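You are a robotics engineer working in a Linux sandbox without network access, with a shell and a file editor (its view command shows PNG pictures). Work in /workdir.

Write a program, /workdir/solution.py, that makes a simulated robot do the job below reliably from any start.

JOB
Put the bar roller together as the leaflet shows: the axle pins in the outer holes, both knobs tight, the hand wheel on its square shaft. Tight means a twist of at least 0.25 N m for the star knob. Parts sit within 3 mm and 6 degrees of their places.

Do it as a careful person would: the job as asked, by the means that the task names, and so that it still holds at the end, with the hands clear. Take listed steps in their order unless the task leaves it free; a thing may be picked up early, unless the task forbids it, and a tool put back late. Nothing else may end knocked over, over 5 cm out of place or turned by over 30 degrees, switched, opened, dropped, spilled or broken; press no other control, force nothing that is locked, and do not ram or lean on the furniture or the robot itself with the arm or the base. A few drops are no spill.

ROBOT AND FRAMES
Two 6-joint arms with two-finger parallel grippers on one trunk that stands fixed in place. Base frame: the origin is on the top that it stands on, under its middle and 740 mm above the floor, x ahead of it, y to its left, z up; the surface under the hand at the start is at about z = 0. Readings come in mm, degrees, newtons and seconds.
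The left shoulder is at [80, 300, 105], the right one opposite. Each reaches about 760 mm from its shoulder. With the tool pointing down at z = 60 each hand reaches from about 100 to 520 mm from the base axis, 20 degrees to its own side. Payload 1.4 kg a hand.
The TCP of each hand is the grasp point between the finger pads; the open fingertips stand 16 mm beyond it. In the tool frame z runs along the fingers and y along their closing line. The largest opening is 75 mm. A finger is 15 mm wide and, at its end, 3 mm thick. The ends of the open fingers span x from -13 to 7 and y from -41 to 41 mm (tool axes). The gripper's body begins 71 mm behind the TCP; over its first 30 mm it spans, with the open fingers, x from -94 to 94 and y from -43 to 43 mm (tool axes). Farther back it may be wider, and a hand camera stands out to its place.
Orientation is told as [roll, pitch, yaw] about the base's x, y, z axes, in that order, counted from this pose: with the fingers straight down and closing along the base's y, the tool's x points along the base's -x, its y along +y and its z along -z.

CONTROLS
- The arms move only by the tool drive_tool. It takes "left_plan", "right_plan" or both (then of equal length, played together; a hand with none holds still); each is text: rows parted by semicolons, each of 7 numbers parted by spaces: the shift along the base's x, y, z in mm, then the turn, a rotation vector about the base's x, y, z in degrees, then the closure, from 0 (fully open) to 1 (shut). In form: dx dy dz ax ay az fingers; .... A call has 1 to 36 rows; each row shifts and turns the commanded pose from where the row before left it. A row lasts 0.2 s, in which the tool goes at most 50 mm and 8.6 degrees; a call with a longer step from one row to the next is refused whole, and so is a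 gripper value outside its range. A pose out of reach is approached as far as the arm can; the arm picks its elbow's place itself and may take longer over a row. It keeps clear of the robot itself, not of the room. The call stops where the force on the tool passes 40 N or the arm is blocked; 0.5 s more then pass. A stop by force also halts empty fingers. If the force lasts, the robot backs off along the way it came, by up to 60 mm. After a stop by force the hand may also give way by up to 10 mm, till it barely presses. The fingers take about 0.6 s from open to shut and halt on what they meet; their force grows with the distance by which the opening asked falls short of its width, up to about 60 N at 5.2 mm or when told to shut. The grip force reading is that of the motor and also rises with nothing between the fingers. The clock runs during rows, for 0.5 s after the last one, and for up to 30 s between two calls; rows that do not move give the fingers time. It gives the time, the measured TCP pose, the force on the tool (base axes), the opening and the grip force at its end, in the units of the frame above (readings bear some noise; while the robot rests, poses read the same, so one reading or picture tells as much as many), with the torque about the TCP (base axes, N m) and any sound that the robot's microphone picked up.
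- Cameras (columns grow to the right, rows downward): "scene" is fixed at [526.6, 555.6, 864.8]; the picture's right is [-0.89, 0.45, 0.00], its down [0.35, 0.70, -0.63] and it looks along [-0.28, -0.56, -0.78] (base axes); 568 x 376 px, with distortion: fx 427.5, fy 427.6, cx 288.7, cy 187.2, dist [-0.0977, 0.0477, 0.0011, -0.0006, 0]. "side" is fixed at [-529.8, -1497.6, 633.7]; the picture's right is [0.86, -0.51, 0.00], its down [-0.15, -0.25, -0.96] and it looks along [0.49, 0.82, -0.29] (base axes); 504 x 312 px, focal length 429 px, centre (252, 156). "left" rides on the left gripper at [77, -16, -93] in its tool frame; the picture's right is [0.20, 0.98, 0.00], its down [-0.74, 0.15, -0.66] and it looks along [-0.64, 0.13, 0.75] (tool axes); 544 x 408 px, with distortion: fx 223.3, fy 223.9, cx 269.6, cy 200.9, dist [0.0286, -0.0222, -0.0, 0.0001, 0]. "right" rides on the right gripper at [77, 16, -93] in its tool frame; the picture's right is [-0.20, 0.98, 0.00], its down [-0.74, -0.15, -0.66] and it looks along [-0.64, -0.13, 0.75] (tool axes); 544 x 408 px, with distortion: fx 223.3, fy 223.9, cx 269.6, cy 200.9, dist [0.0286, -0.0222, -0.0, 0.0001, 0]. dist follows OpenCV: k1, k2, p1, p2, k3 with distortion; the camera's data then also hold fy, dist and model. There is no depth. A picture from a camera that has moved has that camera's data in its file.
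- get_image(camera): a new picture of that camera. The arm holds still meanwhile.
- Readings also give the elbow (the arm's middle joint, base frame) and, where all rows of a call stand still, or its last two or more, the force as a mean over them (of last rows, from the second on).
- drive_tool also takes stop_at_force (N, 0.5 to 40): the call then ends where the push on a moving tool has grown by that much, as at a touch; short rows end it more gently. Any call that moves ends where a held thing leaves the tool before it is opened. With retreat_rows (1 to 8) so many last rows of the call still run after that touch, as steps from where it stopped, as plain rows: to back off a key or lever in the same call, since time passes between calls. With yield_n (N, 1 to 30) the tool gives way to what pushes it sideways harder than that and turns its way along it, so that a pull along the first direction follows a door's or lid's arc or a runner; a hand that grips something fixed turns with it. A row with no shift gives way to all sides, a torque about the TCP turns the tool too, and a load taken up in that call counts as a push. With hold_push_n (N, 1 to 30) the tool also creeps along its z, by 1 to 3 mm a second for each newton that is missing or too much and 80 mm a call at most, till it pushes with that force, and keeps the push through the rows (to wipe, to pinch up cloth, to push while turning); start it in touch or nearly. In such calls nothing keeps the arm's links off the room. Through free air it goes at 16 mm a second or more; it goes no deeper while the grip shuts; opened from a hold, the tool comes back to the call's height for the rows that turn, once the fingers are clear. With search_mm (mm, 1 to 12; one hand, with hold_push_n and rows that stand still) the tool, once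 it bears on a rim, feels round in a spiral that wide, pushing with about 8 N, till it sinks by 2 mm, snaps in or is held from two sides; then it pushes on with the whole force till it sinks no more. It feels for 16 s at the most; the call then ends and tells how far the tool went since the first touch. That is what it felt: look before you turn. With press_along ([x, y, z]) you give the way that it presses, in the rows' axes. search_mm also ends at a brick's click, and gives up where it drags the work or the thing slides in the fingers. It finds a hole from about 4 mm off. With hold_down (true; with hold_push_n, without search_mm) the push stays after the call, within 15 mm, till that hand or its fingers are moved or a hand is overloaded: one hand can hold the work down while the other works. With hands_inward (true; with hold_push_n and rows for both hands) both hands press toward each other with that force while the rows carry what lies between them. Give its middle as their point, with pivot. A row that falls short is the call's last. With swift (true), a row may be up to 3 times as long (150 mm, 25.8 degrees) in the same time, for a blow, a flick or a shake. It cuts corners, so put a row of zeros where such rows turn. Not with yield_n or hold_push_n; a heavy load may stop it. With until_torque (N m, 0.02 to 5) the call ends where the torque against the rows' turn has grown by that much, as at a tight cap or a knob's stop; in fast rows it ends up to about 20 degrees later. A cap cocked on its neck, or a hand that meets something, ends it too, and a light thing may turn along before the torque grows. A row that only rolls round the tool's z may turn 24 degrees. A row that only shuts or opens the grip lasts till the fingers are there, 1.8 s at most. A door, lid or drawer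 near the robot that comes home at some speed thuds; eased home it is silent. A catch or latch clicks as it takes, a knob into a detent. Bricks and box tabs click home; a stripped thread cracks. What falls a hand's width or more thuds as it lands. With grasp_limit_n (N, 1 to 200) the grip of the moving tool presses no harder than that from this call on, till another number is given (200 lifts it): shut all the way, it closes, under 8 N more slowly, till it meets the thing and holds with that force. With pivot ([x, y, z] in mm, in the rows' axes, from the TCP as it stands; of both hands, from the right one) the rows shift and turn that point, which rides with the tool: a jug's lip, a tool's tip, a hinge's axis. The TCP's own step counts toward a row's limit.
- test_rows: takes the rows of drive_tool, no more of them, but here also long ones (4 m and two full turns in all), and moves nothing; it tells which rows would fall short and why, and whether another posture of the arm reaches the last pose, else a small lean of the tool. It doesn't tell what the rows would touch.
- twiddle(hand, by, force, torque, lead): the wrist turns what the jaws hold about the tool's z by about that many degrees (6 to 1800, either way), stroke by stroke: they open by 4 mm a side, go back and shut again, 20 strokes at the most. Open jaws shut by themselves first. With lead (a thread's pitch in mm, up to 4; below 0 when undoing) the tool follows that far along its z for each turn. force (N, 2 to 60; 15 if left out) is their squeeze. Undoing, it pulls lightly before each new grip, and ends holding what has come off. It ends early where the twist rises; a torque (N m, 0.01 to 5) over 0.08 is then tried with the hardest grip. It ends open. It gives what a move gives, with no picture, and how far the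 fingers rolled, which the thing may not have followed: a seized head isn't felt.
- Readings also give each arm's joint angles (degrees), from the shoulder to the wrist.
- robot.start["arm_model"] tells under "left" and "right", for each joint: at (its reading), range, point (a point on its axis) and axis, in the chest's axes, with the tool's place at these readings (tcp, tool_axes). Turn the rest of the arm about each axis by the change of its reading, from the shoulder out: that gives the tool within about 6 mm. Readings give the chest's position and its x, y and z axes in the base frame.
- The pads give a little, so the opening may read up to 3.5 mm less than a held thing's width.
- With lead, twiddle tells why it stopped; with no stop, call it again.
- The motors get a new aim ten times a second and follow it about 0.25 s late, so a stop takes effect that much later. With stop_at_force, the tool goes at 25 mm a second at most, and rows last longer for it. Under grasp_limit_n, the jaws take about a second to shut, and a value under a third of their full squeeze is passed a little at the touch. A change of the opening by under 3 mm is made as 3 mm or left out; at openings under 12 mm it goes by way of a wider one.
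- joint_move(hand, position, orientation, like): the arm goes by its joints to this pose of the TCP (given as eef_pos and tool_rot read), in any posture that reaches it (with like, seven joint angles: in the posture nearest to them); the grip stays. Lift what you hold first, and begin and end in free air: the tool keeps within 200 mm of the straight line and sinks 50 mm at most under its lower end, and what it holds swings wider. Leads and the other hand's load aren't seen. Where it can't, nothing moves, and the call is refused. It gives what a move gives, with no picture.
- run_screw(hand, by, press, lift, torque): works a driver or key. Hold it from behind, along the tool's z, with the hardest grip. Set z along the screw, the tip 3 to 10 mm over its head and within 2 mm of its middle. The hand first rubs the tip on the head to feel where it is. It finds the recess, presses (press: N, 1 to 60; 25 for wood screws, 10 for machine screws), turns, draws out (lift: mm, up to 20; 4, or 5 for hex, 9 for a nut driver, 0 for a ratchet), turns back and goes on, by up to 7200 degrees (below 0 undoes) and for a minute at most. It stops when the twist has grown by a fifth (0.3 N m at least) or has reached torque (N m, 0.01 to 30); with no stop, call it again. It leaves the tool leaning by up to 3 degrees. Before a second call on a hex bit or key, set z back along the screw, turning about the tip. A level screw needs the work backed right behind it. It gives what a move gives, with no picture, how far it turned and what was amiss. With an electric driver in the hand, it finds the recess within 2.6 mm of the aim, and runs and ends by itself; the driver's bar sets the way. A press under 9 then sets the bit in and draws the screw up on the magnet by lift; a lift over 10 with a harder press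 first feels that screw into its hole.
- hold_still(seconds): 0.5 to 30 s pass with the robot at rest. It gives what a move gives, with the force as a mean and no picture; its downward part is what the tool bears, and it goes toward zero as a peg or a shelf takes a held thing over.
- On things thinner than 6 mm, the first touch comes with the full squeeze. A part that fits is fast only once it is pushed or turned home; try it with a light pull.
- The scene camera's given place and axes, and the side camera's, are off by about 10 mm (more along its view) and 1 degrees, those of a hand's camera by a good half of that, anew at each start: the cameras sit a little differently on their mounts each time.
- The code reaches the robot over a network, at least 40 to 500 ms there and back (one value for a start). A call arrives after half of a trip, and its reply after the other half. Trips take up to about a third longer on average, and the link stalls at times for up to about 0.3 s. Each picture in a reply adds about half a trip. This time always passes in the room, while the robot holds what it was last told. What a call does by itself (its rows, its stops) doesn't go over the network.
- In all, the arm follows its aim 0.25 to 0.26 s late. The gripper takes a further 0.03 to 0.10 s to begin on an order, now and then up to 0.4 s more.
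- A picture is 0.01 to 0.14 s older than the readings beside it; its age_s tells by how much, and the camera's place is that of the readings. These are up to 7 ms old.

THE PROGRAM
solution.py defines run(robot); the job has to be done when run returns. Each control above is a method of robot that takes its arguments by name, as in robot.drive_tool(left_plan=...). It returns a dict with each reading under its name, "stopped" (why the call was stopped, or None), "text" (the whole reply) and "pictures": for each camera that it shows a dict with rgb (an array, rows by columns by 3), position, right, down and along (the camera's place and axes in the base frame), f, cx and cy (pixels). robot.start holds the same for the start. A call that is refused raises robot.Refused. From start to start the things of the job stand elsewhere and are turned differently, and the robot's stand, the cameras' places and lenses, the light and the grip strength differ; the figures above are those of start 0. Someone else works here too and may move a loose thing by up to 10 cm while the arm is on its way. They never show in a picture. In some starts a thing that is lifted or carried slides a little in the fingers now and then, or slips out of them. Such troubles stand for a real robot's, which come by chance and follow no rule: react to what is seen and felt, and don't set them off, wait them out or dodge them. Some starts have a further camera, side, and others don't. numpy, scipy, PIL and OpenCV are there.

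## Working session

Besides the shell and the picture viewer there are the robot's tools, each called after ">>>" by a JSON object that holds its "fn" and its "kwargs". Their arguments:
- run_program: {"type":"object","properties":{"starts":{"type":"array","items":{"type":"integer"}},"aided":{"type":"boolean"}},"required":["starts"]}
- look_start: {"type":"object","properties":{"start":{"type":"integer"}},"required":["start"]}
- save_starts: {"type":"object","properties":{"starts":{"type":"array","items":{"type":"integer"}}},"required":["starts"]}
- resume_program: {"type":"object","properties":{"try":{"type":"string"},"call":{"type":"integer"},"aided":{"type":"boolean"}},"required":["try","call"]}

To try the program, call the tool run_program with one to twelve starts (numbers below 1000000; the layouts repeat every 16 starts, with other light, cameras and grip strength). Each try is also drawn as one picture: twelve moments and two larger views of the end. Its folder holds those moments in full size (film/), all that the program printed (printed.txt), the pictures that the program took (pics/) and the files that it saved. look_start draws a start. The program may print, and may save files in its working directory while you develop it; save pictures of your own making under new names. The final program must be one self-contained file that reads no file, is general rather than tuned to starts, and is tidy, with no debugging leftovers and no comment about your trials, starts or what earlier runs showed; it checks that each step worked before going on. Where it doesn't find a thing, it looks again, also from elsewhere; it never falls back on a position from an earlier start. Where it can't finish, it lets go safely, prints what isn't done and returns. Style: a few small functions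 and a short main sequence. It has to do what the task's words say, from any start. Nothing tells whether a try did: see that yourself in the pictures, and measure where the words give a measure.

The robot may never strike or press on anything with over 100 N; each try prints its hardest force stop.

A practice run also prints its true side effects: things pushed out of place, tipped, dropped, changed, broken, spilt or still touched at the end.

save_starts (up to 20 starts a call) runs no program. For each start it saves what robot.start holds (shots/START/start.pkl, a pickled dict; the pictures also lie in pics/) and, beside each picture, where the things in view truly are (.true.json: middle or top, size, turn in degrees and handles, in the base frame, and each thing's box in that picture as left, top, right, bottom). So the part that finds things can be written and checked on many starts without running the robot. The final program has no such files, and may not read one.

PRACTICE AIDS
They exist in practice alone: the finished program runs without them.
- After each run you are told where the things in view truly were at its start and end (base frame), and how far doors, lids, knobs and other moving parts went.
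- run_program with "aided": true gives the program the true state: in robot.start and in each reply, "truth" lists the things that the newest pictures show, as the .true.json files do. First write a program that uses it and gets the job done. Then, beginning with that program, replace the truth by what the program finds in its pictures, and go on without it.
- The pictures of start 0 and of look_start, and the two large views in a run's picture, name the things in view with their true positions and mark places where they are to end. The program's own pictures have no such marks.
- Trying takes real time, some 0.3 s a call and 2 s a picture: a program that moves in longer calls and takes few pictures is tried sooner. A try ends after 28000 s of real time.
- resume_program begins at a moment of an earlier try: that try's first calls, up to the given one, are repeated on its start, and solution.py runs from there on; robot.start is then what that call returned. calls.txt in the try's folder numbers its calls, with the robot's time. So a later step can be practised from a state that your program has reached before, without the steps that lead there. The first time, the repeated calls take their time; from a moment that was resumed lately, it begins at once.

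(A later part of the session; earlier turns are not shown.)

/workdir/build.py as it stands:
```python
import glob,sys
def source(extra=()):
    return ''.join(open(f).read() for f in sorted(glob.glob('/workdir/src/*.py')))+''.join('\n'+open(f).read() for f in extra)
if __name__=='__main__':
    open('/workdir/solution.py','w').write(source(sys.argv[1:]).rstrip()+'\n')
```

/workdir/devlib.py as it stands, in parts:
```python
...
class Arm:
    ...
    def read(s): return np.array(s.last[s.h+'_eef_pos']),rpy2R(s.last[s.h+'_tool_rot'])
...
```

```bash
cd /workdir && cat src/f_find.py src/g_room.py src/h_plan.py
```

```text
# ---------------------------------------------------------------- finding things

CELL = 2.5
GRID = np.stack(np.meshgrid(np.arange(-40, 720, CELL), np.arange(-660, 560, CELL), 0, indexing="ij"),
                -1)[:, :, 0].astype(np.float32)
ON_TABLE, ASKEW = spread(5, 5, 0.1, 0.1, 0.1, 5), spread(5, 5, 6, 8, 8, 5)
LEVELS = (10, 26, 45, 68)
ON_SIDE = turn(1, np.pi / 2)
ABSENT, UNCLEAR, SEEN = -1, 0, 1

# For each kind, the ways it may rest: the pose, the yaws to try, and the slices (height, colour)
# by which it is recognised.
RESTS = {
    "base": [(np.eye(4), range(0, 360, 5), [(24, BLUE)])],
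    "leaflet": [(np.eye(4), range(-45, 46, 3), [(4, WHITE)])],
    "block": [(np.eye(4), range(0, 360, 5), [(18, WOOD)])],
    "cover": [(np.eye(4), range(0, 360, 4), [(7, GREY)])],
    "wheel": [(np.eye(4), range(0, 90, 5), [(18, YELLOW)])],
    "knob": [(np.eye(4), range(0, 72, 12), [(18, RED)])],
    "idle roller": [(np.eye(4), [0], [(27, GREY)]), (shift(-15, 0, 22) @ ON_SIDE, range(0, 180, 12), [(22, GREY)])],
    "drive roller": [(np.eye(4), [0], [(27, YELLOW), (70, GREY)]),
                     (shift(-30, 0, 22) @ ON_SIDE, range(0, 360, 8), [(22, YELLOW), (22, GREY)])],
    "pin": [(shift(-34, 0, 6) @ ON_SIDE, range(0, 180, 6), [(6, GREY)])],
}


def tint(sights, places, colour):
    """How much of a colour (0 to 1) the pictures see at each of a grid of places; near, steep views count most."""
    total = weight = 0
    for view, back, free in sights:
        spots = np.float32(places) @ back[:3, :3].T + back[:3, 3]
        pixels, reach = view.pixels(spots), np.sqrt((spots * spots).sum(2))
        steep = np.clip(-spots @ back[:3, 2] / reach - 0.3, 0, 1)
        seen = lookup(free, pixels) * steep * (300 / reach) ** 2 * (spots[..., 2] > 0.5 * reach)
        total, weight = total + seen * lookup(view.colours[colour], pixels) / 255, weight + seen
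    return total / (weight + 0.02)


def stencil(shape, rest, z, colour):
    """Weights that sum a map to 1 where it shows the shape's slice, and to 0 where it is even."""
    size = int((np.abs(carry(rest, shape.skin)[:, :2]).max() * 1.15 + 15) / CELL)
    span = np.arange(-size, size + 1) * CELL
    points = carry(inv(rest), np.stack(np.meshgrid(span, span, z, indexing="ij"), -1)[:, :, 0])
    inner = shape.holds(points, 0.5, colour)
    outer = shape.holds(points, 12, colour) & ~shape.holds(points, 3)
    if colour == DARK:
        outer = inner = np.zeros_like(inner)
        for r, _, at in shape.holes:
            gap = norm(points[..., :2] - at, axis=2) - r
            inner, outer = inner | (gap < -1), outer | (np.abs(gap - 6) < 3)
    return np.float32(inner / inner.sum() - outer / outer.sum())


def candidates(kind, sights, level, count=5):
    """The best few poses of a thing that rests at a level, by its colours: best first, each with its score."""
    shape, found = SHAPES[kind], []
    for rest, yaws, slices in RESTS[kind]:
        if shape.holes and lean_of(rest) < 1:
            slices = slices + [(shape.holes[0][1], DARK)]
        pairs = [(tint(sights, GRID + (level + z) * Z, colour), stencil(shape, rest, z, colour)) for z, colour in slices]
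        size = len(pairs[0][1])
        for yaw in yaws:
            spin = cv2.getRotationMatrix2D((size // 2, size // 2), yaw, 1)
            score = np.mean([cv2.filter2D(chart, -1, cv2.warpAffine(weights, spin, (size, size)))
                             for chart, weights in pairs], 0)
            for _ in range(count):
                _, best, _, (j, i) = cv2.minMaxLoc(score)
                found.append((best, shift(*GRID[i, j, :2], level) @ turn(2, rad(yaw)) @ rest))
                cv2.circle(score, (j, i), 12, 0, -1)
    kept = []
    for score, pose in sorted(found, key=first, reverse=True):
        if all(norm(step_of(inv(other) @ pose) * [1, 1, 1, 20, 20, 20]) > 30 for _, other in kept):
            kept.append((score, pose))
    return kept[:count]


class Bench:
    """The two arms and the things before them."""

    def __init__(self, robot):
        self.belief = Belief()
        self.arms = [Arm(robot, self.belief, hand) for hand in ("left", "right")]
        self.things = [Thing(self.belief, kind) for kind in (
            "base", "leaflet", "wheel", "cover", "block", "drive roller", "knob", "knob",
            "idle roller", "idle roller", "pin", "pin")]
        self.base, self.surveys = self.things[0], 0

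    def all(self, kind):
        return [thing for thing in self.things if thing.kind == kind]

    def sight(self, view, thing, state=None):
        """A thing's pose in the frame of a picture's camera; with no thing, the table's."""
        back = inv(view.arm.pose(state, view.q) @ view.arm.lens(state))
        return back @ thing.pose(state) if thing else back

    def blockers(self, view, *but):
        return [(view.gripper, inv(view.arm.lens()), 2)] + [
            (thing.shape, self.sight(view, thing), 0.5) for thing in self.things if thing.known and thing not in but]

    def sights(self, views, *but):
        """Each picture with the table's pose in it, and the part of it in which nothing else is known to be."""
        tables = [self.sight(view, None) for view in views]
        return [(view, np.float32(table), view.shadow([(STAND, table, 0), *self.blockers(view, *but)]))
                for view, table in zip(views, tables)]

    def fit(self, view, thing):
        view.arm.note(view.q)
        doubt = self.belief.doubt(lambda x: self.sight(view, thing, x))
        return view.fit(thing.shape, self.sight(view, thing), doubt, self.blockers(view, thing))

    def measure(self, view, thing):
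        """Refines a thing's pose from a picture; tells whether the picture shows it there."""
        fit = self.fit(view, thing)
        if fit is None:
            return UNCLEAR
        support = fit.support - 0.03 * max(fit.surprise - 3, 0)
        if support < 0.42:
            return ABSENT if support < 0.3 or fit.surprise > 3 else UNCLEAR
        self.belief.learn(lambda x: self.sight(view, thing, x), fit)
        return SEEN

    def best_views(self, thing, views):
        """The pictures that show much of a thing, the best first."""
        worth = []
        for view in views:
            pose = self.sight(view, thing)
            share = len(view.samples(thing.shape, pose, self.blockers(view, thing))[0]) / len(thing.shape.edges)
            worth.append(share / norm(pose[:3, 3]) if share > 0.15 else 0)
        return [views[k] for k in np.argsort(worth)[::-1] if worth[k]]

    def search(self, thing, views, level, doubt):
        """The likeliest pose of a thing that rests at a level, by colours and edges: its merit, the pose, the doubt."""
        beneath, ranking = [t for t in self.things if level and t.kind in ("base", "block", "cover")], []
        for score, pose in candidates(thing.kind, self.sights(views, thing, *beneath), level):
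            thing.put(pose, doubt)
            fits = [self.fit(view, thing) for view in self.best_views(thing, views)[:3]]
            support = np.mean([fit.support if fit else 0 for fit in fits] or [0])
            ranking.append((score + 1.5 * support - 0.15 * bool(level) if score > 0.15 else 0, pose, doubt))
        return max(ranking, key=first)

    def find(self, thing, views, doubt=ON_TABLE):
        """Searches the pictures for a thing on the table or, failing that, on another; tells whether it was found."""
        best = self.search(thing, views, 0, doubt)
        if best[0] < 1.5 and thing.kind in JOBS:
            best = max(best, *(self.search(thing, views, level, ASKEW) for level in LEVELS), key=first)
        thing.put(*best[1:])
        views = self.best_views(thing, views)[:12] if best[0] > 1.25 else []
        thing.known = SEEN in [self.measure(view, thing) for view in views]
        return thing.known

# ---------------------------------------------------------------- keeping clear

CORNER, EXTENT, TILE = np.array([-160, -680]), np.array([900, 1200]), 1.5
WRIST = np.array([(0, 0, -45), (0, 0, 0), (45, 0, 0), (35, 0, 45), (0, 0, 74)])
LINK = np.outer(np.arange(0, 260, 42), Z)


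def heights(solids, grow):
    """A map of the highest point over each tile, of the table and these solids grown by so much."""
    top = np.full((EXTENT / TILE).astype(int), np.float32(grow))
    top[[0, -1]] = top[:, [0, -1]] = 9999
    for pose, corners, planes in solids:
        corners, planes = carry(pose, corners)[:, :2] - CORNER, planes @ inv(pose)
        low, high = (np.clip(edge / TILE, 0, top.shape).astype(int)
                     for edge in (corners.min(0) - grow, corners.max(0) + grow + TILE))
        x, y = (CORNER[k] + TILE * (np.arange(low[k], high[k]) + 0.5) for k in (0, 1))
        ceiling, floor = np.inf, -np.inf
        for a, b, c, d in planes:
            z = (grow - d - a * x[:, None] - b * y) / (max(c, 1e-4) if c > -1e-4 else c)
            ceiling, floor = (np.minimum(ceiling, z), floor) if c > -1e-4 else (ceiling, np.maximum(floor, z))
        patch = top[low[0]:high[0], low[1]:high[1]]
        np.maximum(patch, np.where(ceiling > floor, ceiling, 0), out=patch)
    return top


def limbs(arm, q):
    """Middles of the balls, 40 mm in radius, that hold the upper arm, the forearm with the wrist, and the hand."""
    upper, fore, wrist, tool = arm.chain.links(q + arm.belief.mean[arm.error])
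    hand = carry(tool, [(x, y, -85) for x in (-75, -20, 35, 85) for y in (-35, 35)] + [(0, 0, -20)])
    return carry(upper, LINK), np.concatenate([carry(fore, LINK), carry(wrist, WRIST)], -2), hand


def self_gap(arm, q, points):
    """For each posture, how far these points of the tool keep from the arm's own upper arm and foot."""
    upper, _, _, tool = arm.chain.links(q + arm.belief.mean[arm.error])
    high, low = carry(inv(upper) @ tool, points), carry(tool, points) - arm.chain.foot * [1, 1, 0]
    beyond = lambda p, start, end: norm(p - np.clip(p, start, end), axis=-1)
    return np.minimum(beyond(high, (4, 0, 0), (4, 0, 264)) - np.interp(high[..., 2], (20, 60), (35, 21)),
                      beyond(low, (-36, -100, 0), (36, 100, 60))).min(-1)


def hand_skin(arm, opening):
    """Points on the ends of the fingers, and on the rest of the hand."""
    skin = gripper_shape(round(opening)).skin
    camera = CAMERA.skin * [1, np.sign(arm.mount[1, 3]), 1]
    return skin[skin[:, 2] > -30], np.r_[skin[skin[:, 2] <= -30], camera][::2]


class Room:
    """What one arm has to keep clear of, as things stand now."""

    def __init__(self, bench, arm, without=None, to_come=()):
        self.arm, self.maps = arm, {}
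        other = next(a for a in bench.arms if a is not arm)
        self.other = KDTree(np.concatenate(limbs(other, other.q)))
        things = [(t.shape, t.pose()) for t in bench.things if t.known and t not in (without, arm.load)]
        self.solids = [(pose, corners, planes) for shape, pose in [(STAND, np.eye(4)), *things, *to_come]
                       for corners, planes, _ in shape.solids]

    def above(self, points, grow):
        """Whether each set of points keeps this far from the things."""
        if grow not in self.maps:
            self.maps[grow] = heights(self.solids, grow)
        tiles = np.clip((points[..., :2] - CORNER) / TILE, 0, np.array(self.maps[grow].shape) - 1).astype(int)
        return (points[..., 2] > self.maps[grow][tiles[..., 0], tiles[..., 1]]).all(-1)

    def free(self, q, opening, near, far, load=np.zeros((0, 3))):
        """For each posture, whether the fingers and the load keep near mm clear, and the rest far mm."""
        good = self.arm.chain.margin(q) > 3
        q, tool = q[good], self.arm.pose(q=q[good])
        tips, body = hand_skin(self.arm, opening)
        tips, (_, fore, hand) = np.r_[tips, load], limbs(self.arm, q)
        good[good] = (self.above(carry(tool, tips), near) & self.above(carry(tool, body), far) & self.above(fore, 48)
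                      & (self.other.query(np.concatenate([fore, hand], 1))[0].min(1, initial=999) > 98 + far)
                      & (self_gap(self.arm, q, np.r_[tips, body]) > far - 4))
        return good

    def route(self, goal):
        """Postures through which the arm reaches the goal well clear of everything."""
        arm, rise = self.arm, rad([0, -1, 0, 0.3, 0, 0])
        load = carry(inv(arm.pose()) @ arm.load.pose(), arm.load.shape.skin) if arm.load else np.zeros((0, 3))
        raised = lambda q, by: np.minimum(q + by * rise, arm.chain.high - rad(4))
        folded = lambda q: np.r_[q[0], PARK[1:5], q[5]]
        lifts = sorted(product((0, 6, 14, 26), repeat=2), key=sum)
        routes = [[raised(arm.q, a), raised(goal, b), goal] for a, b in lifts]
        routes += [[raised(arm.q, a), folded(arm.q), folded(goal), raised(goal, a), goal] for a in (0, 14)]
        for a, b in lifts[:10] * 6:
            between = arm.q + dice.random(6) * (goal - arm.q) + rad([10, 6, 12, 6, 0, 0]) * dice.normal(size=6)
            routes.append([raised(arm.q, a), raised(between, 15), raised(goal, b), goal])
        for near, far in ((16, 26), (7, 12), (2.5, 7)):
            for route in routes:
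                path = np.concatenate([np.linspace(a, b, int(np.degrees(norm(b - a)) / 1.5) + 2)
                                       for a, b in zip([arm.q, *route], route)])
                tool = arm.pose(q=path)[:, :3, 3]
                ends = np.minimum(norm(tool - tool[0], axis=1), norm(tool - tool[-1], axis=1)) < 25
                if self.free(path[~ends], arm.opening, near, far, load).all() \
                        and (near < 5 or self.free(path[ends], arm.opening, 2.5, 7, load).all()):
                    return route
        raise Trouble("no clear way for the arm")


PARK = rad([0, -30, 110, 80, 90, 0])


def travel(bench, arm, goal):
    """Takes an arm through free air to a posture."""
    arm.goal = goal
    route = Room(bench, arm).route(goal)
    route = [b + arm.sag for a, b in zip([arm.q, *route], route) if norm(b - a) > 1e-6]
    if route:
        arm.drive(route, rest=1)
    arm.hover = arm.pose(q=goal)[2, 3]


def park(bench, arm):
    arm.back_off()
    travel(bench, arm, PARK)
    arm.rebase()
    arm.task = None


# ---------------------------------------------------------------- choosing a grasp

# How high on the base a part belongs, how far above that it first meets anything, the turns it may have there,
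# and how it is held: the grasp point on the part and in the tool frame, the width, and the turns of the fingers.
Job = namedtuple("Job", "height stroke turns point pad width holds")
ROUND = range(0, 360, 15)
JOBS = {
    "pin": Job(12, 16, ROUND, 56 * Z, 0 * Z, 12, ROUND),
    "idle roller": Job(28, 52, ROUND, 19.5 * Z, 0 * Z, 44, ROUND),
    "drive roller": Job(13, 15, ROUND, 68 * Z, 0 * Z, 15, ROUND),
    "cover": Job(60, 54, [0], 15 * X + 27 * Z, 0 * Z, 41, (0, 180)),
    "knob": Job(68, 7.6, ROUND, 20 * Z, 0 * Z, 35, range(18, 360, 36)),
    "wheel": Job(94, 20, range(0, 360, 90), 16 * Z, 11 * Z - 3 * X, 28, range(45, 360, 90)),
}
Plan = namedtuple("Plan", "cost part arm grasp seat stroke")
SPARE, RELEASE, SWEEP = 16, 9, 120
AWKWARD, DETOUR = 4, 1.5


def strain(room, tools, rise, opening):
    """How awkward each tool pose is, to come down to from so much higher; inf where it cannot be."""
    arm = room.arm
    q, high = arm.joints(tools), arm.joints(shift(z=rise) @ tools)
    good = room.free(q, opening, 2.5, 7)
    good[good] = room.free(high[good], opening, 7, 10)
    q, high, cost = q[good], high[good], np.full(len(tools), np.inf)
    lever = norm((carry(arm.chain.links(q)[2], WRIST[-1:])[:, 0] - tools[good, :3, 3])[:, :2], axis=1)
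    margin = np.minimum(arm.chain.margin(q), arm.chain.margin(high))
    gap = np.minimum(*(self_gap(arm, at, np.concatenate(hand_skin(arm, opening))) for at in (q, high)))
    cost[good] = (3 * np.exp(-gap / 12) + 6 * np.exp(-(high[:, 2] + arm.chain.bend) / rad(15)) + lever / 80
                  + np.clip(1 - margin / 10, 0, 1) + np.abs(q[:, 5]) / 5 + np.abs(q[:, 1]) / 3
                  + 0.7 * ~room.free(q, opening, 2.5, 12) + 0.5 * ~room.free(q, opening, 2.5, 26)
                  + sum(1.5 * np.exp(-norm(q - posture, axis=1) / rad(25)) for posture in arm.mishaps))
    return cost


def rise_over(part, pose, grasp, stroke=0):
    """How far the tool has to rise for the fingers to be well above a part, and the part out of its seat."""
    return max(carry(pose, part.shape.skin)[:, 2].max() + 28 - (pose @ grasp)[2, 3], 35, stroke + 15)


def grasps_of(part, pose, holds, tilt, cant):
    """Tool poses in the part's frame, raised a little where the fingers would touch what it rests on."""
    job = JOBS[part.kind]
    grasps = shift(*job.point) @ turn(2, rad(holds)) @ turn(1, -rad(tilt)) @ DOWN @ turn(0, rad(cant)) @ shift(*-job.pad)
    ends = [(x, y * (job.width + SPARE + 5) / 2, 14.7) for x in (-6, 6) for y in (-1, 1)]
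    lift = np.clip(carry(pose, part.shape.skin)[:, 2].min() + 3.5 - carry(pose @ grasps, ends)[..., 2].min(1), 0, 13.5)
    grasps[:, :3, 3] += np.outer(lift, pose[2, :3])
    return grasps


def picks(rooms, part, pose, any_way=False):
    """Ways to take hold of a part at a pose, the best first: the cost, the room without the part, the grasp.

    rooms holds, for each arm, its room with the part and without it. A knob that is only to be
    moved may be taken any way: at any turn, and with the fingers canted.
    """
    job, found = JOBS[part.kind], []
    holds, cants = (range(0, 360, 5), (0, -8, 8)) if any_way else (job.holds, [0])
    tilts = range(-40, 46, 5) if lean_of(pose) < 20 else range(-105, 106, 5)
    for (full, empty), tilt, cant in product(rooms, tilts, cants):
        grasps = grasps_of(part, pose, holds, tilt, cant)
        costs = strain(full, pose @ grasps, rise_over(part, pose, grasps[0]), job.width + SPARE) + abs(cant) / 10
        found += [(costs[k], empty, grasps[k]) for k in np.argsort(costs)[:4] if costs[k] < np.inf]
    return sorted(found, key=first)


def ways(part, holds, seats, stroke):
    """Plans to take a part by one of these picks to one of the seats, the best first."""
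    plans = []
    for cost, room, grasp in holds:
        if cost > min([plan.cost + 1 for plan in plans], default=np.inf):
            break
        costs = strain(room, seats @ grasp, rise_over(part, seats[0], grasp, stroke), JOBS[part.kind].width + RELEASE)
        if part.kind == "knob" and stroke:
            costs = np.mean([np.roll(costs, n) for n in range(SWEEP // ROUND.step + 1)], 0)
        plans += [Plan(cost + 1.5 * costs[n], part, room.arm, grasp, seats[n], stroke)
                  for n in np.argsort(costs)[:2] if costs[n] < np.inf]
    return sorted(plans, key=first)


def permitted(plan):
    """Whether the robot would carry out a plan."""
    part, pose, grasp = plan.part, plan.part.pose(), plan.grasp
    sweep = turn(2, -rad(range(0, SWEEP + 1 if part.kind == "knob" and plan.stroke else 1, 30)))
    taking = np.array([shift(z=rise_over(part, pose, grasp)) @ pose, pose])
    setting = np.r_[[shift(z=rise_over(part, plan.seat, grasp, plan.stroke)) @ plan.seat], plan.seat @ sweep]
    plan.arm.grip(JOBS[part.kind].width + SPARE)
    return plan.arm.permits(taking @ grasp) and plan.arm.permits(setting @ grasp)


def first_permitted(plans):
    return next(filter(permitted, plans), None)


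def free_spots(room, part, lying):
    """Poses in which a part could rest on the table, upright or lying, the handiest first."""
    job = JOBS[part.kind]
    places = [shift(x, y) for x in range(170, 460, 40) for y in range(-460, 341, 40)]
    rests = turn(2, rad(range(0, 360, 30 if len(job.turns) == 1 else 360))) @ shift(-job.point[0])
    if lying:
        rests = np.r_[rests, turn(2, rad(range(0, 360, 45))) @ RESTS[part.kind][-1][0]]
    spots = (np.array(places)[:, None] @ rests).reshape(-1, 4, 4)
    spots = spots[room.above(carry(spots, part.shape.skin) + 27 * Z, 26)]
    reach = np.hypot(spots[:, 0, 3] - 60, np.abs(spots[:, 1, 3]) - 300)
    return spots[np.argsort(np.abs(reach - 290) + np.abs(spots[:, 1, 3]) / 4 + 150 * dice.random(len(spots)))]


def rooms_of(bench, part, to_come=()):
    return [(Room(bench, arm, None, to_come), Room(bench, arm, part, to_come)) for arm in bench.arms]


def choose(bench, parts, seats, to_come=()):
    """Plans to take one of the parts to one of the seats or, if that is awkward, to a better spot first.

    to_come lists shapes, with their poses, that will stand in the way by the time the part is set in.
    """
    rooms, stroke = {part: rooms_of(bench, part, to_come) for part in parts}, JOBS[parts[0].kind].stroke
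    direct = [plan for part in parts for plan in ways(part, picks(rooms[part], part, part.pose()), seats, stroke)]
    best = first_permitted(sorted(direct, key=first))
    cost = best.cost if best else np.inf
    for part in parts if cost > AWKWARD else ():
        now = picks(rooms_of(bench, part), part, part.pose(), part.kind == "knob")
        later = [(empty, empty) for _, empty in rooms[part]]
        for n, spot in enumerate(free_spots(later[0][0], part, lean_of(part.pose()) > 20)[:400] if now else ()):
            if cost < AWKWARD + n / 16:
                break
            onward = [plan.cost + DETOUR for plan in ways(part, picks(later, part, spot), seats, stroke)]
            if onward and onward[0] < cost:
                relay = first_permitted(ways(part, now, spot @ turn(2, rad(JOBS[part.kind].turns)), 0))
                if relay and onward[0] + relay.cost / 4 < cost:
                    best, cost = relay, onward[0] + relay.cost / 4
    return best
```

```bash
cd /workdir && cat src/i_work.py src/z_main.py; cat x_dev.py
```

```text
# ---------------------------------------------------------------- looking

SURVEY = rad([(-7, -1, 82, 79, 88, 39), (-11, -11, 82, 79, 84, 80), (1, -19, 99, 81, 85, 77),
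              (19, -11, 82, 79, 84, 80), (25, -11, 86, 80, 90, 0), (53, -13, 92, 81, 93, -37),
              (59, -19, 99, 81, 95, -77), (38, 0, 80, 77, 93, -82), (-5, -12, 88, 80, 90, -75)])
SEATED = spread(0.4, 0.4, 1, 0.5, 1, 3)
HELD, SLID = spread(0.7, 0.6, 1, 0.7, 1, 2), spread(1.5, 0.6, 1.5, 0.7, 1, 2)
IN_BLOCK = [shift(x, 0, 5) for x in (-20, -65)]


def confirmed(bench, thing, views):
    """Whether the pictures show a thing where it is thought to be."""
    verdicts = [bench.measure(view, thing) for view in bench.best_views(thing, views)[:4]]
    return SEEN in verdicts and sum(verdicts) >= 0


def find_in_block(bench, pin, views):
    """Looks for steel above those holes of the block that are not known to hold the other pin."""
    block, = bench.all("block")
    for place in IN_BLOCK if block.known else ():
        axis = carry(block.pose() @ place, np.outer(range(30, 66, 7), Z))
        taken = any(other.known and norm(other.pose()[:2, 3] - axis[0, :2]) < 10 for other in bench.all("pin"))
        if not taken and tint(bench.sights(views, block), axis[None], GREY).mean() > 0.2:
            pin.put(place, spread(0.7, 0.7, 0.3, 1, 1, 1), block)
            break
    return pin.known


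def look_round(bench):
    """Pictures of the whole table by both hands, from other places each time."""
    views, bench.surveys = [], bench.surveys + 1
    for arm in bench.arms:
        for q in SURVEY + (bench.surveys > 1) * rad([6, 0, 0, 0, 0, 15]) * dice.uniform(-1, 1, SURVEY.shape):
            arm.drive([q], rest=1)
            views.append(arm.look())
        arm.drive([PARK], rest=1)
        arm.learn_camera(views[-len(SURVEY):])
    return views


def survey(bench):
    """Finds whatever is not where it was known to be; looks a second time if something stays missing."""
    for _ in range(2):
        views = look_round(bench)
        if not bench.base.known and not bench.find(bench.base, views, spread(20, 20, 0.3, 0.1, 0.1, 5)):
            raise Trouble("the machine's base is not to be seen")
        for thing in bench.things[1:]:
            thing.known = thing.known and (thing.parent is not None or confirmed(bench, thing, views))
        for thing in bench.things[1:]:
            if not thing.known and not (thing.kind == "pin" and find_in_block(bench, thing, views)):
                bench.find(thing, views)
        if all(thing.known for thing in bench.things):
            break


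def evidence(bench, view, part, *place):
    """Puts a part at a place, and tells how much the picture speaks for that."""
    part.put(*place)
    fit = bench.fit(view, part)
    return fit.evidence if fit else -99


def measure_load(bench, view, arm):
    """Measures the held part, allowing for its having slid or swung in the fingers; tells whether it is seen."""
    part, down, in_hand = arm.load, -arm.pose()[2, :3] * [1, 0, 1], (arm, (0, 0, 0))
    for drops, swings in ((range(-4, 33, 4), [0]), (range(-4, 21, 4), range(-28, 29, 4))):
        holds = [shift(*(drop * down)) @ turn(1, rad(swing)) @ arm.hold for drop in drops for swing in swings]
        scores = [evidence(bench, view, part, hold, SLID, *in_hand) for hold in holds]
        if max(scores) > max(evidence(bench, view, part, arm.hold, HELD, *in_hand), 5) + 5:
            part.put(holds[np.argmax(scores)], SLID, *in_hand)
            if bench.measure(view, part) == SEEN:
                arm.hold = inv(arm.pose()) @ part.pose()
                return SEEN
        part.put(arm.hold, HELD, *in_hand)
        verdict = bench.measure(view, part)
        if verdict == SEEN:
            break
    return verdict


def review(bench, arm, part):
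    """Takes a picture, and measures the machine and the part in it; tells whether the part was seen."""
    view = arm.look()
    for thing in bench.things:
        if thing.parent is bench.base:
            bench.belief.fade(thing.block, 0.9, SEATED)
        if thing is not part and thing.known and (bench.base in (thing, thing.parent) or thing is part.parent):
            bench.measure(view, thing)
    return measure_load(bench, view, arm) if part is arm.load else bench.measure(view, part)


def check(bench, arm, part):
    """Like review, but raises Trouble if two pictures show that the part is not there."""
    if review(bench, arm, part) == ABSENT and review(bench, arm, part) != SEEN:
        if part is not arm.load:
            part.lose()
        raise Trouble(f"the {part.kind} is not where it should be")


def measure_square(bench):
    """Looks closely at the drive roller's square, and returns its turn on the base."""
    roller, = bench.all("drive roller")
    seat = shift(*DRIVE_HOLE, JOBS[roller.kind].height)
    tools = bench.base.pose() @ seat @ shift(z=125) @ turn(2, rad(ROUND)) @ turn(1, -rad(15)) @ DOWN
    costs = [strain(Room(bench, arm), tools, 5, 75) for arm in bench.arms]
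    k, n = np.unravel_index(np.argmin(costs), np.shape(costs))
    arm = bench.arms[k]
    arm.grip(60)
    travel(bench, arm, arm.joints(tools[n]))
    review(bench, arm, roller)
    view, poses = arm.look(), seat @ turn(2, rad(range(0, 90, 6)))
    scores = [evidence(bench, view, roller, pose, SEATED, bench.base) for pose in poses]
    roller.put(poses[np.argmax(scores)], SEATED, bench.base)
    bench.measure(view, roller)
    park(bench, arm)
    return yaw_of(inv(bench.base.pose()) @ roller.pose())


# ---------------------------------------------------------------- handling parts

TWIST, LEAD = 0.5, 1.25 / (2 * np.pi)


def take_hold(arm, part):
    job = JOBS[part.kind]
    arm.grip(0)
    if abs(arm.opening - job.width + 1) > 5:
        raise Trouble(f"the fingers missed the {part.kind}")
    held = inv(arm.pose()) @ part.pose()
    held = turn(0, np.arctan(held[1, 2] / held[2, 2]) if part.kind == "knob" else 0) @ held
    arm.load, arm.hold, arm.width = part, shift(y=-carry(held, job.point)[1]) @ held, arm.opening
    part.put(arm.hold, HELD, arm, (0, 0, 0))


def release(arm, seat, parent, spare=RELEASE):
    """Opens the hand over a seat, which is given in the parent's frame."""
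    part = arm.load
    turned = yaw_of(inv(parent.pose() @ seat if parent else seat) @ part.pose())
    part.put(seat @ turn(2, turned), SEATED if parent else ON_TABLE / 4, parent)
    arm.load, arm.sag = None, np.zeros(6)
    arm.drive([arm.q])
    arm.grip(JOBS[part.kind].width + spare)


def pick(bench, plan):
    part, arm = plan.part, plan.arm
    arm.task = part
    grasp = lambda rise: shift(z=rise) @ part.pose() @ plan.grasp
    rise = rise_over(part, part.pose(), plan.grasp, plan.stroke if part.parent is bench.base else 0)
    arm.grip(JOBS[part.kind].width + SPARE)
    travel(bench, arm, arm.joints(grasp(rise)))
    if not part.parent:
        part.put(part.pose(), ON_TABLE / 2)
    for height in (rise, 0, 0):
        check(bench, arm, part)
        arm.settle(grasp(height), within=0.6 + height / 20)
    take_hold(arm, part)
    review(bench, arm, part)
    arm.back_off()
    check(bench, arm, part)


def height_over(bench, part, seat):
    return (inv(bench.base.pose()) @ part.pose() - seat)[2, 3]


def set_in(bench, arm, seat, stroke, slack):
    """Lowers the held part to within slack of its seat step by step; where it meets a rim, lifts it and aims anew."""
    part, look = arm.load, check if stroke else review
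    height = lambda: height_over(bench, part, seat)
    tool = lambda rise: aside @ bench.base.pose() @ shift(z=rise) @ seat @ inv(part.pose()) @ arm.pose()
    foot = lambda: carry(inv(arm.pose()), part.pose()[:3, 3])
    aside, misses = np.eye(4), 0
    travel(bench, arm, arm.joints(tool(rise_over(part, seat, inv(arm.hold), stroke))))
    for rise in (10, 3, 3):
        look(bench, arm, part)
        arm.settle(tool(stroke + rise), foot())
    while height() > 1:
        before = height()
        arm.glide(tool(max(before - 7, -4)), speed=3, learn=False)
        look(bench, arm, part)
        if before - height() < 1.5:
            if height() < slack:
                break
            misses += 1
            if misses > 16:
                raise Trouble(f"the {part.kind} does not go in")
            aside = shift(*(0.8 * max(misses - 2, 0) ** 0.5 * carry(turn(2, 2.4 * misses), X)))
            rise = height() + 4
            arm.glide(tool(rise), learn=False)
            look(bench, arm, part)
            arm.settle(tool(rise), foot())


def knob_pose(bench, knob, seat, angle, rise=0):
    """The seat's pose at the knob's present height, turned clockwise by so many degrees."""
    return bench.base.pose() @ seat @ shift(z=height_over(bench, knob, seat) + rise) @ turn(2, -rad(angle))


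def start_thread(bench, arm, seat, stroke):
    """Sets the held knob on its stud and turns it until a light pull no longer lifts it."""
    knob = arm.load
    for _ in range(4):
        set_in(bench, arm, seat, stroke, stroke + 2.5)
        arm.glide(knob_pose(bench, knob, seat, SWEEP, -2) @ inv(arm.hold), learn=False)
        before = height_over(bench, knob, seat)
        arm.glide(knob_pose(bench, knob, seat, SWEEP, 7) @ inv(arm.hold), learn=False)
        if height_over(bench, knob, seat) - before < 3:
            return seat @ shift(z=before)
    raise Trouble("the knob does not catch its thread")


def tighten(bench, knob, seats):
    """Turns a knob down stroke by stroke, until the twist holds it still on the cover."""
    plan = first_permitted(ways(knob, picks(rooms_of(bench, knob), knob, knob.pose()), seats, JOBS[knob.kind].stroke))
    if not plan:
        raise Trouble("the knob cannot be reached")
    arm, seat = plan.arm, inv(bench.base.pose()) @ plan.seat
    tool = lambda angle, rise=0: knob_pose(bench, knob, seat, angle, rise) @ plan.grasp
    arm.task = knob
    arm.grip(JOBS[knob.kind].width + SPARE)
    travel(bench, arm, arm.joints(tool(0, 35)))
    check(bench, arm, knob)
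    arm.settle(tool(0, 35), within=2)
    for _ in range(30):
        arm.glide(tool(0), learn=False)
        review(bench, arm, knob)
        arm.settle(tool(0), within=1.2)
        take_hold(arm, knob)
        before, height = arm.pose(), height_over(bench, knob, seat)
        stopped = arm.glide(tool(SWEEP), learn=False, until_torque=TWIST)
        turned = abs(yaw_of(arm.pose() @ inv(before)))
        release(arm, seat @ shift(z=max(height - LEAD * turned, 0)), bench.base, SPARE)
        bench.belief.fade(knob.block, 0, SEATED + spread(0, 0, 0, 0, 0, 15))
        if stopped and turned < rad(15) and height < 3:
            return park(bench, arm)
    raise Trouble("the knob does not get tight")


def put_down(bench, arm, seat, stroke):
    """Sets the held part into a seat on the machine or, with no stroke, on a spot of the table."""
    part, place = arm.load, inv(bench.base.pose()) @ seat
    if not stroke:
        set_in(bench, arm, place, 0, 30)
        release(arm, seat, None)
    else:
        if part.kind == "knob":
            place = start_thread(bench, arm, place, stroke)
        else:
            set_in(bench, arm, place, stroke, 2.5)
        release(arm, place, bench.base)
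    review(bench, arm, part)
    arm.back_off()
    check(bench, arm, part)
    park(bench, arm)


def move(bench, plan):
    pick(bench, plan)
    put_down(bench, plan.arm, plan.seat, plan.stroke)


def look_below(bench, arm, part):
    """Looks whether a part that was lost over the machine has sunk straight down on it."""
    last, loose = inv(bench.base.pose()) @ part.pose(), spread(2, 2, 1.5, 2, 2, 4)
    if bench.base.shape.holds(last[:3, 3] * [1, 1, 0] + 5 * Z, 0):
        view, upright = arm.look(), shift(*last[:2, 3]) @ turn(2, yaw_of(last))
        poses = [shift(z=z) @ upright for z in np.arange(JOBS[part.kind].height, max(last[2, 3], 95) + 6, 3)]
        scores = [evidence(bench, view, part, pose, loose, bench.base) for pose in poses]
        part.put(poses[np.argmax(scores)], loose, bench.base)
        if max(scores) < 10 or bench.measure(view, part) != SEEN:
            part.lose()


def stand_down(bench):
    """Frees both hands safely and parks the arms."""
    for arm in bench.arms:
        part = arm.load
        if arm.task:
            arm.mishaps.append(arm.goal)
            if not arm.task.known:
                look_below(bench, arm, arm.task)
        if part and part.home:
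            release(arm, inv(bench.base.pose()) @ part.pose(), bench.base, SPARE)
        elif part:
            arm.back_off()
            room, grasp = Room(bench, arm), inv(arm.hold)
            spots = free_spots(room, part, part.kind in ("pin", "drive roller"))
            spots = (spots[:60, None] @ turn(2, rad(JOBS[part.kind].turns))).reshape(-1, 4, 4)
            put_down(bench, arm, spots[strain(room, spots @ grasp, 50, JOBS[part.kind].width + RELEASE).argmin()], 0)
        elif 2 < arm.opening and arm.closure == 1:
            arm.grip(arm.opening + RELEASE)
        park(bench, arm)


# ---------------------------------------------------------------- the job

STEPS = [*(("pin", at) for at in PIN_HOLES), *(("idle roller", at) for at in PIN_HOLES), ("drive roller", DRIVE_HOLE),
         ("cover", (0, 0)), *(("knob", at) for at in (*STUDS, STUDS[0])), ("wheel", DRIVE_HOLE)]


def seats_of(bench, kind, at, yaw=0):
    return bench.base.pose() @ shift(*at, JOBS[kind].height) @ turn(2, yaw + rad(JOBS[kind].turns))


def make_way(bench):
    """Finds the things, and moves aside any knob that the half-built machine would shut in."""
    if not bench.surveys:
        for arm in bench.arms:
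            arm.rebase()
        survey(bench)
    to_come = [(SHAPES[kind], seats_of(bench, kind, at)[0]) for kind, at in STEPS[:6]]
    for knob in bench.all("knob"):
        if knob.known:
            seats = min((seats_of(bench, "knob", at) for at in STUDS), key=lambda s: norm((s[0] - knob.pose())[:3, 3]))
            plan = choose(bench, [knob], seats, to_come)
            if plan and not plan.stroke:
                move(bench, plan)
    return True


def install(bench, kind, at):
    """Does the next move towards having a part in its place; tells whether it is there."""
    job, parts = JOBS[kind], [part for part in bench.all(kind) if part.known]
    for part in parts:
        off = (inv(seats_of(bench, kind, at)[0]) @ part.pose())[:3, 3]
        if part.parent is bench.base and norm(off[:2]) < 3 and off[2] < 3 + job.stroke * (kind == "knob"):
            part.home = True
            if kind == "knob":
                tighten(bench, part, seats_of(bench, kind, at))
            return True
    loose = [part for part in parts if not part.home]
    if not loose:
        raise Trouble(f"no {kind} is to be seen")
    plan = choose(bench, loose, seats_of(bench, kind, at, measure_square(bench) if kind == "wheel" else 0))
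    if not plan:
        raise Trouble(f"the {kind} cannot be reached")
    move(bench, plan)
    return False


def persist(bench, step, *arguments):
    """Repeats a step until it reports success, taking a new look at the table after each mishap."""
    shaken = False
    for _ in range(12):
        try:
            if shaken:
                stand_down(bench)
                survey(bench)
                shaken = False
            if step(bench, *arguments):
                return
        except Trouble as trouble:
            print(trouble)
            shaken = True
    raise Trouble("it keeps going wrong")


def let_go(bench):
    """Leaves the hands empty and clear; with no way to a free spot, sets a held part down where it is."""
    with suppress(Trouble):
        return stand_down(bench)
    for arm in bench.arms:
        if arm.load:
            with suppress(Trouble):
                arm.glide(shift(z=-arm.load.pose()[2, 3]) @ arm.pose(), learn=False, stop_at_force=15)
            arm.load = None
            arm.grip(arm.opening + RELEASE)
        with suppress(Trouble):
            arm.back_off()


def run(robot):
    bench, to_do = Bench(robot), list(STEPS)
    try:
        persist(bench, make_way)
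        while to_do:
            persist(bench, install, *to_do[0])
            to_do.pop(0)
        print("The bar roller is put together.")
    except Trouble as trouble:
        print(f"Giving up, as {trouble}. Not done:", ", ".join(kind for kind, _ in to_do))
        let_go(bench)
# ---- development harness (not part of the final program)
import pickle, time, traceback, sys, copy
np.set_printoptions(precision=1, suppress=True, linewidth=200)
D6 = np.array([1, 1, 1, 57.3, 57.3, 57.3])
class Dev:
    n = 0; lines = []; fits = []; views = {}; bench = None; t = 0; calls = []; part = None; glides = []
def say(*a):
    Dev.lines.append(f'[{Dev.n} {Dev.t:.0f}s] ' + ' '.join(str(x) for x in a))
class Rec:
    def __init__(s, robot): s._r = robot; s.start = robot.start; s.Refused = robot.Refused
    def __getattr__(s, name):
        f = getattr(s._r, name)
        def call(**kw):
            r = f(**kw); Dev.n += 1; Dev.t = r.get('time', Dev.t)
            odd = [l for l in r['text'].split('\n') if ':' not in l or any(w in l for w in ('reach', 'body', 'stop', 'sound', 'short', 'heard', 'turned', 'roll'))]
            odd = [l for l in odd if not l.startswith('stops so far') and 'allow a turn' not in l]
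            if odd and name not in ('get_image', 'test_rows'): say('!!', name, odd)
            Dev.calls.append((Dev.n, name, kw, {k: v for k, v in r.items() if k != 'pictures'}))
            return r
        return call
def _wrap(owner, name, after, before=None):
    f = getattr(owner, name) if isinstance(owner, type) else owner[name]
    def g(*a, **k):
        if before: before(*a, **k)
        r = f(*a, **k)
        if after: after(r, *a, **k)
        return r
    if isinstance(owner, type): setattr(owner, name, g)
    else: owner[name] = g
def _view(v, arm, picture):
    v.n = Dev.n; Dev.views[v.n] = ({k: x for k, x in picture.items() if k != 'rgb'}, arm.hand, arm.opening, arm.table_tone)
_wrap(Arm, 'view', _view)
NAMES = {'wheel': 'hand wheel', 'cover': 'cover plate', 'block': 'axle block', 'knob': 'star knob', 'pin': 'axle pin'}
def _true(b, t):
    T = [x for x in (Dev.calls[-1][3].get('truth') or []) if x['name'] == NAMES.get(t.kind, t.kind)]
    if not T: return ''
    p = t.pose()[:2, 3]; x = min(T, key=lambda x: norm(p - x['centre'][:2]))
    return 'TRUE %d %d z%d t%d y%d' % (*x['centre'][:2], x['foot_top_z'][0], x['tilt'], x['yaw'])
_wrap(globals(), 'pick', None, lambda b, p, *a: setattr(Dev, 'part', p.part))
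def _rel(b, t):
    if t.parent in b.arms: return 'H%s B%s' % (step_of(inv(t.parent.pose()) @ t.pose() @ DOWN) * D6, step_of(inv(b.base.pose()) @ t.pose()) * D6)
    return ('B%s' % (step_of(inv(b.base.pose()) @ t.pose()) * D6)) if t.parent is b.base else str(step_of(t.pose()) * D6)
_fit0 = Bench.fit
def _fit(b, view, t):
    e = b.sight(view, t); f = _fit0(b, view, t); Dev.last = (e, f); return f
Bench.fit = _fit
def _measure(r, b, view, t, *a, **k):
    e, f = Dev.last
    Dev.fits.append((view.n, t.kind, e, f and f.pose, b.sight(view, t), r, [(o.kind, b.sight(view, o)) for o in b.things if o.known and o is not t], inv(view.arm.lens())))
    if view.n == Dev.n and f and (r < 1 or t.parent in b.arms or (t is not b.base and t.parent is not b.base) or t is Dev.part): say('  ', t.kind, ['NO', '??', 'ok'][r + 1], f and '%.2f/%.1f/%d' % (f.support, f.surprise, f.evidence), _rel(b, t) if t is not b.base else '', _true(b, t))
_wrap(Bench, 'measure', _measure)
_wrap(Bench, 'find', lambda r, b, t, *a, **k: say('find', t.kind, r, t.known and _rel(b, t), _all(t) if b.surveys > 1 else ''))
_wrap(Bench, 'search', lambda r, b, t, v, level, d: b.surveys > 1 and say('  search', t.kind, level, '%.2f' % r[0], r[1][:3, 3], round(lean_of(r[1]))))
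def _all(t):
    T = {(*x['centre'][:2], x['foot_top_z'][0], x['tilt']) for c in Dev.calls[-40:] for x in c[3].get('truth') or [] if x['name'] == NAMES.get(t.kind, t.kind)}
    return 'TRUE ' + ' | '.join('%d %d z%d t%d' % x for x in sorted(T)[:4])
def _glide0(arm, *a, **k): Dev.q0, Dev.lead0 = arm.q, np.array([arm.sag, arm.drag])
def _glide(r, arm, goal, *a, **k):
    Dev.glides.append((Dev.n, arm.hand, arm.load and arm.load.kind, k.get('learn', 1), r, Dev.q0, arm.joints(goal), arm.aim, arm.q, Dev.lead0))
    say('   glide', (arm.pose() - goal)[:3, 3], (step_of(inv(goal) @ arm.pose()) * D6)[3:], 'F', arm.reply[arm.hand + '_contact_force'], 'L' if k.get('learn', 1) else '')
_wrap(Arm, 'glide', _glide, _glide0)
_wrap(Arm, 'grip', lambda r, arm, o, **k: say('grip', arm.hand, o, '->', arm.opening, arm.reply[arm.hand + '_finger_force']))
_wrap(globals(), 'travel', lambda r, b, arm, goal, *a: say('travel', arm.hand, np.degrees(goal), arm.pose()[:3, 3]))
_wrap(globals(), 'choose', lambda p, *a, **k: p and say('plan', p.part.kind, '%s %.1f tilt %.0f' % (p.arm.hand, p.cost, lean_of(DOWN @ p.grasp)), '' if p.stroke else 'RELAY %s' % (step_of(p.seat) * D6)))
_print = print
def print(*a): say('PRINT', *a); _print(*a)
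def _check(b, *a):
    Dev.bench = b; say('STEP', *a)
    r = b.arms[0].robot
    for arm in b.arms: arm.robot = None; arm.reply = {k: x for k, x in arm.reply.items() if k != 'pictures'}
    state = dict(belief=vars(b.belief), arms=[{k: (b.things.index(x) if k in ('load', 'task') and x else x) for k, x in vars(arm).items() if k not in ('belief', 'chain', 'answers')} for arm in b.arms], chains=[vars(a.chain) for a in b.arms],
                 things=[{k: ((b.things + b.arms).index(x) if k == 'parent' and x else x) for k, x in vars(t).items() if k not in ('belief', 'shape')} for t in b.things])
    pickle.dump(state, open(f'ck{Dev.n}.pkl', 'wb'))
    for arm in b.arms: arm.robot = r
_wrap(globals(), 'persist', None, lambda b, f, *a: _check(b, *a))
_wrap(globals(), 'stand_down', None, lambda b: _check(b, 'TROUBLE'))
_wrap(Arm, 'permits', lambda r, arm, t: r or say('refused', arm.hand, t[1][:3, 3], np.degrees(arm.joints(t[1]))))
def restore(robot):
    import base64, zlib
    st = pickle.loads(zlib.decompress(base64.b64decode(CK[1]))); b = Bench.__new__(Bench); b.belief = Belief()
    b.arms = [Arm.__new__(Arm) for _ in st['arms']]; b.things = [Thing.__new__(Thing) for _ in st['things']]; b.base = b.things[0]; b.surveys = 1
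    vars(b.belief).update(st['belief'])
    for a, d, c in zip(b.arms, st['arms'], st['chains']):
        a.answers = {}; vars(a).update(d); a.belief = b.belief; a.robot = robot; a.chain = Chain.__new__(Chain); vars(a.chain).update(c); a.load, a.task = [None if d[k] is None else b.things[d[k]] for k in ('load', 'task')]
    for t, d in zip(b.things, st['things']):
        vars(t).update(d); t.belief = b.belief; t.shape = SHAPES[t.kind]; t.parent = None if d['parent'] is None else (b.things + b.arms)[d['parent']]
    Dev.n = CK[0]; Dev.bench = b
    return b
_run = run
def run(robot):
    t0 = time.process_time()
    try: globals().get('experiment', _run)(Rec(robot))
    except BaseException:
        say(traceback.format_exc()); print(traceback.format_exc().strip().split("\n")[-1])
    if Dev.bench: _check(Dev.bench, 'END')
    print('calls', Dev.n, 'sim %.0f s' % Dev.t, 'cpu %.0f s' % (time.process_time() - t0))
    open('log.txt', 'w').write('\n'.join(Dev.lines) + '\n')
    pickle.dump(Dev.glides, open('glides.pkl', 'wb'))
    pickle.dump((Dev.views, Dev.fits, Dev.calls), open('log.pkl', 'wb'))
```

```bash
cd /workdir && python3 build.py x_dev.py x_chaos.py && python3 -c "import ast;ast.parse(open('solution.py').read())" && rm -rf old/src_031 && cp -r src old/src_031
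```

```text
(no output)
```

>>> {"fn": "run_program", "kwargs": {"starts": [44,45,46,47], "aided": true}}

```text
start 44: the program ran to its end; ended at 3350 s after 2065 calls; force stops 0; side effects: none; picture: runs/031_start44/film.png
truly, at the start (base frame, mm): axle pin middle [276.0, 272.0, 39.0], turned -90.0 degrees; idle roller middle [176.0, 175.0, 15.0], turned 118.0 degrees; axle pin middle [276.0, 227.0, 39.0], turned -90.0 degrees; idle roller middle [215.0, 21.0, 15.0], turned -75.0 degrees; drive roller middle [222.0, -72.0, 51.0], turned 151.0 degrees; cover plate middle [338.0, -325.0, 15.0], turned 88.0 degrees; hand wheel middle [564.0, -305.0, 14.0], turned 162.0 degrees; star knob middle [179.0, -247.0, 11.0], turned -5.0 degrees; star knob middle [438.0, -313.0, 11.0], turned -43.0 degrees; axle block middle [277.0, 207.0, 11.0], turned -90.0 degrees; leaflet middle [579.0, 52.0, 133.0], turned -98.0 degrees
truly, at the end (base frame, mm): axle pin middle [316.0, -146.0, 46.0], turned -25.0 degrees; idle roller middle [316.0, -146.0, 43.0], turned 174.0 degrees; axle pin middle [317.0, -14.0, 46.0], turned -124.0 degrees; idle roller middle [317.0, -14.0, 43.0], turned -86.0 degrees; drive roller middle [368.0, -80.0, 64.0], turned 49.0 degrees; cover plate middle [343.0, -81.0, 75.0], turned -90.0 degrees; hand wheel middle [564.0, -305.0, 14.0], turned 162.0 degrees; star knob middle [372.0, -4.0, 79.0], turned -139.0 degrees; star knob middle [436.0, -58.0, 11.0], turned -147.0 degrees; axle block middle [277.0, 207.0, 11.0], turned -90.0 degrees; leaflet middle [579.0, 52.0, 133.0], turned -98.0 degrees
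the pin slipped out of the fingers
the pin is not where it should be
the pin is not where it should be
the pin slipped out of the fingers
the idle roller slipped out of the fingers
the idle roller slipped out of the fingers
the drive roller cannot be reached
the drive roller is not where it should be
the drive roller slipped out of the fingers
the knob slipped out of the fingers
the knob cannot be reached
the knob cannot be reached
the knob cannot be reached
the knob cannot be reached
the knob cannot be reached
the knob cannot be reached
the knob cannot be reached
the knob cannot be reached
the knob cannot be reached
the knob cannot be reached
the knob cannot be reached
the knob cannot be reached
Giving up, as it keeps going wrong. Not done: knob, knob, wheel
calls 2065 sim 3350 s cpu 827 s

start 45: the program ran to its end; ended at 1364 s after 936 calls; force stops 0; side effects: none; picture: runs/031_start45/film.png
truly, at the start (base frame, mm): axle pin middle [219.0, 144.0, 39.0], turned -127.0 degrees; idle roller middle [332.0, 127.0, 15.0], turned 2.0 degrees; axle pin middle [192.0, 109.0, 39.0], turned -127.0 degrees; idle roller middle [132.0, -181.0, 15.0], turned 174.0 degrees; drive roller middle [396.0, 7.0, 51.0], turned -3.0 degrees; cover plate middle [329.0, -459.0, 15.0], turned 75.0 degrees; hand wheel middle [515.0, -411.0, 14.0], turned -165.0 degrees; star knob middle [459.0, -197.0, 11.0], turned 48.0 degrees; star knob middle [214.0, -349.0, 11.0], turned 123.0 degrees; axle block middle [179.0, 93.0, 11.0], turned -127.0 degrees; leaflet middle [604.0, -31.0, 133.0], turned -92.0 degrees
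truly, at the end (base frame, mm): axle pin middle [316.0, -114.0, 46.0], turned -31.0 degrees; idle roller middle [332.0, 127.0, 15.0], turned 2.0 degrees; axle pin middle [170.0, 4.0, 6.0], turned -21.0 degrees; idle roller middle [132.0, -181.0, 15.0], turned 174.0 degrees; drive roller middle [455.0, 46.0, 22.0], turned -56.0 degrees; cover plate middle [329.0, -459.0, 15.0], turned 75.0 degrees; hand wheel middle [515.0, -411.0, 14.0], turned -165.0 degrees; star knob middle [459.0, -197.0, 11.0], turned 48.0 degrees; star knob middle [214.0, -349.0, 11.0], turned 123.0 degrees; axle block middle [179.0, 93.0, 11.0], turned -127.0 degrees
the pin slipped out of the fingers
the pin slipped out of the fingers
the pin slipped out of the fingers
the pin slipped out of the fingers
the pin cannot be reached
the pin cannot be reached
the pin cannot be reached
the pin cannot be reached
the pin cannot be reached
the pin cannot be reached
the pin cannot be reached
the pin cannot be reached
the pin cannot be reached
the pin cannot be reached
the pin cannot be reached
the pin cannot be reached
Giving up, as it keeps going wrong. Not done: pin, idle roller, idle roller, drive roller, cover, knob, knob, knob, wheel
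calls 936 sim 1364 s cpu 307 s

start 46: the program ran to its end; ended at 1404 s after 890 calls; force stops 0; side effects: none; picture: runs/031_start46/film.png
truly, at the start (base frame, mm): axle pin middle [285.0, 266.0, 39.0], turned -80.0 degrees; idle roller middle [402.0, 92.0, 15.0], turned -2.0 degrees; axle pin middle [292.0, 222.0, 39.0], turned -80.0 degrees; idle roller middle [109.0, 92.0, 15.0], turned -174.0 degrees; drive roller middle [157.0, -137.0, 51.0], turned 141.0 degrees; cover plate middle [311.0, -363.0, 15.0], turned 111.0 degrees; hand wheel middle [556.0, -301.0, 14.0], turned -70.0 degrees; star knob middle [148.0, -211.0, 11.0], turned -175.0 degrees; star knob middle [459.0, -153.0, 11.0], turned 13.0 degrees; axle block middle [296.0, 202.0, 11.0], turned -80.0 degrees; leaflet middle [600.0, 40.0, 133.0], turned -88.0 degrees
truly, at the end (base frame, mm): axle pin middle [316.0, -146.0, 46.0], turned 151.0 degrees; idle roller middle [316.0, -145.0, 43.0], turned -16.0 degrees; axle pin middle [316.0, -14.0, 46.0], turned -122.0 degrees; idle roller middle [317.0, -13.0, 43.0], turned 141.0 degrees; drive roller middle [368.0, -80.0, 64.0], turned 139.0 degrees; cover plate middle [344.0, -80.0, 75.0], turned -90.0 degrees; hand wheel middle [368.0, -80.0, 108.0], turned 48.0 degrees; star knob middle [372.0, -156.0, 79.0], turned 66.0 degrees; star knob middle [372.0, -4.0, 79.0], turned -123.0 degrees; axle block middle [295.0, 202.0, 11.0], turned -80.0 degrees
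the cover slipped out of the fingers
The bar roller is put together.
calls 890 sim 1404 s cpu 311 s

start 47: the program ran to its end; ended at 2396 s after 1305 calls; force stops 0; side effects: none; picture: runs/031_start47/film.png
truly, at the start (base frame, mm): axle pin middle [215.0, 136.0, 39.0], turned -124.0 degrees; idle roller middle [454.0, 205.0, 15.0], turned 126.0 degrees; axle pin middle [190.0, 98.0, 39.0], turned -124.0 degrees; idle roller middle [345.0, 15.0, 15.0], turned -144.0 degrees; drive roller middle [168.0, -177.0, 51.0], turned 124.0 degrees; cover plate middle [217.0, -495.0, 15.0], turned 175.0 degrees; hand wheel middle [616.0, -442.0, 14.0], turned -1.0 degrees; star knob middle [224.0, -346.0, 11.0], turned 18.0 degrees; star knob middle [471.0, -292.0, 11.0], turned -32.0 degrees; axle block middle [179.0, 82.0, 11.0], turned -124.0 degrees; leaflet middle [611.0, -39.0, 133.0], turned -89.0 degrees
truly, at the end (base frame, mm): axle pin middle [316.0, -114.0, 46.0], turned -29.0 degrees; idle roller middle [315.0, -247.0, 43.0], turned 109.0 degrees; axle pin middle [316.0, -246.0, 46.0], turned -95.0 degrees; idle roller middle [316.0, -114.0, 43.0], turned -159.0 degrees; drive roller middle [368.0, -180.0, 64.0], turned 120.0 degrees; cover plate middle [342.0, -180.0, 75.0], turned -90.0 degrees; hand wheel middle [368.0, -180.0, 108.0], turned -155.0 degrees; star knob middle [372.0, -104.0, 79.0], turned -125.0 degrees; star knob middle [372.0, -256.0, 79.0], turned -70.0 degrees; axle block middle [178.0, 81.0, 11.0], turned -124.0 degrees
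the pin slipped out of the fingers
the pin slipped out of the fingers
the idle roller slipped out of the fingers
the drive roller slipped out of the fingers
the cover slipped out of the fingers
The bar roller is put together.
calls 1305 sim 2396 s cpu 439 s
```

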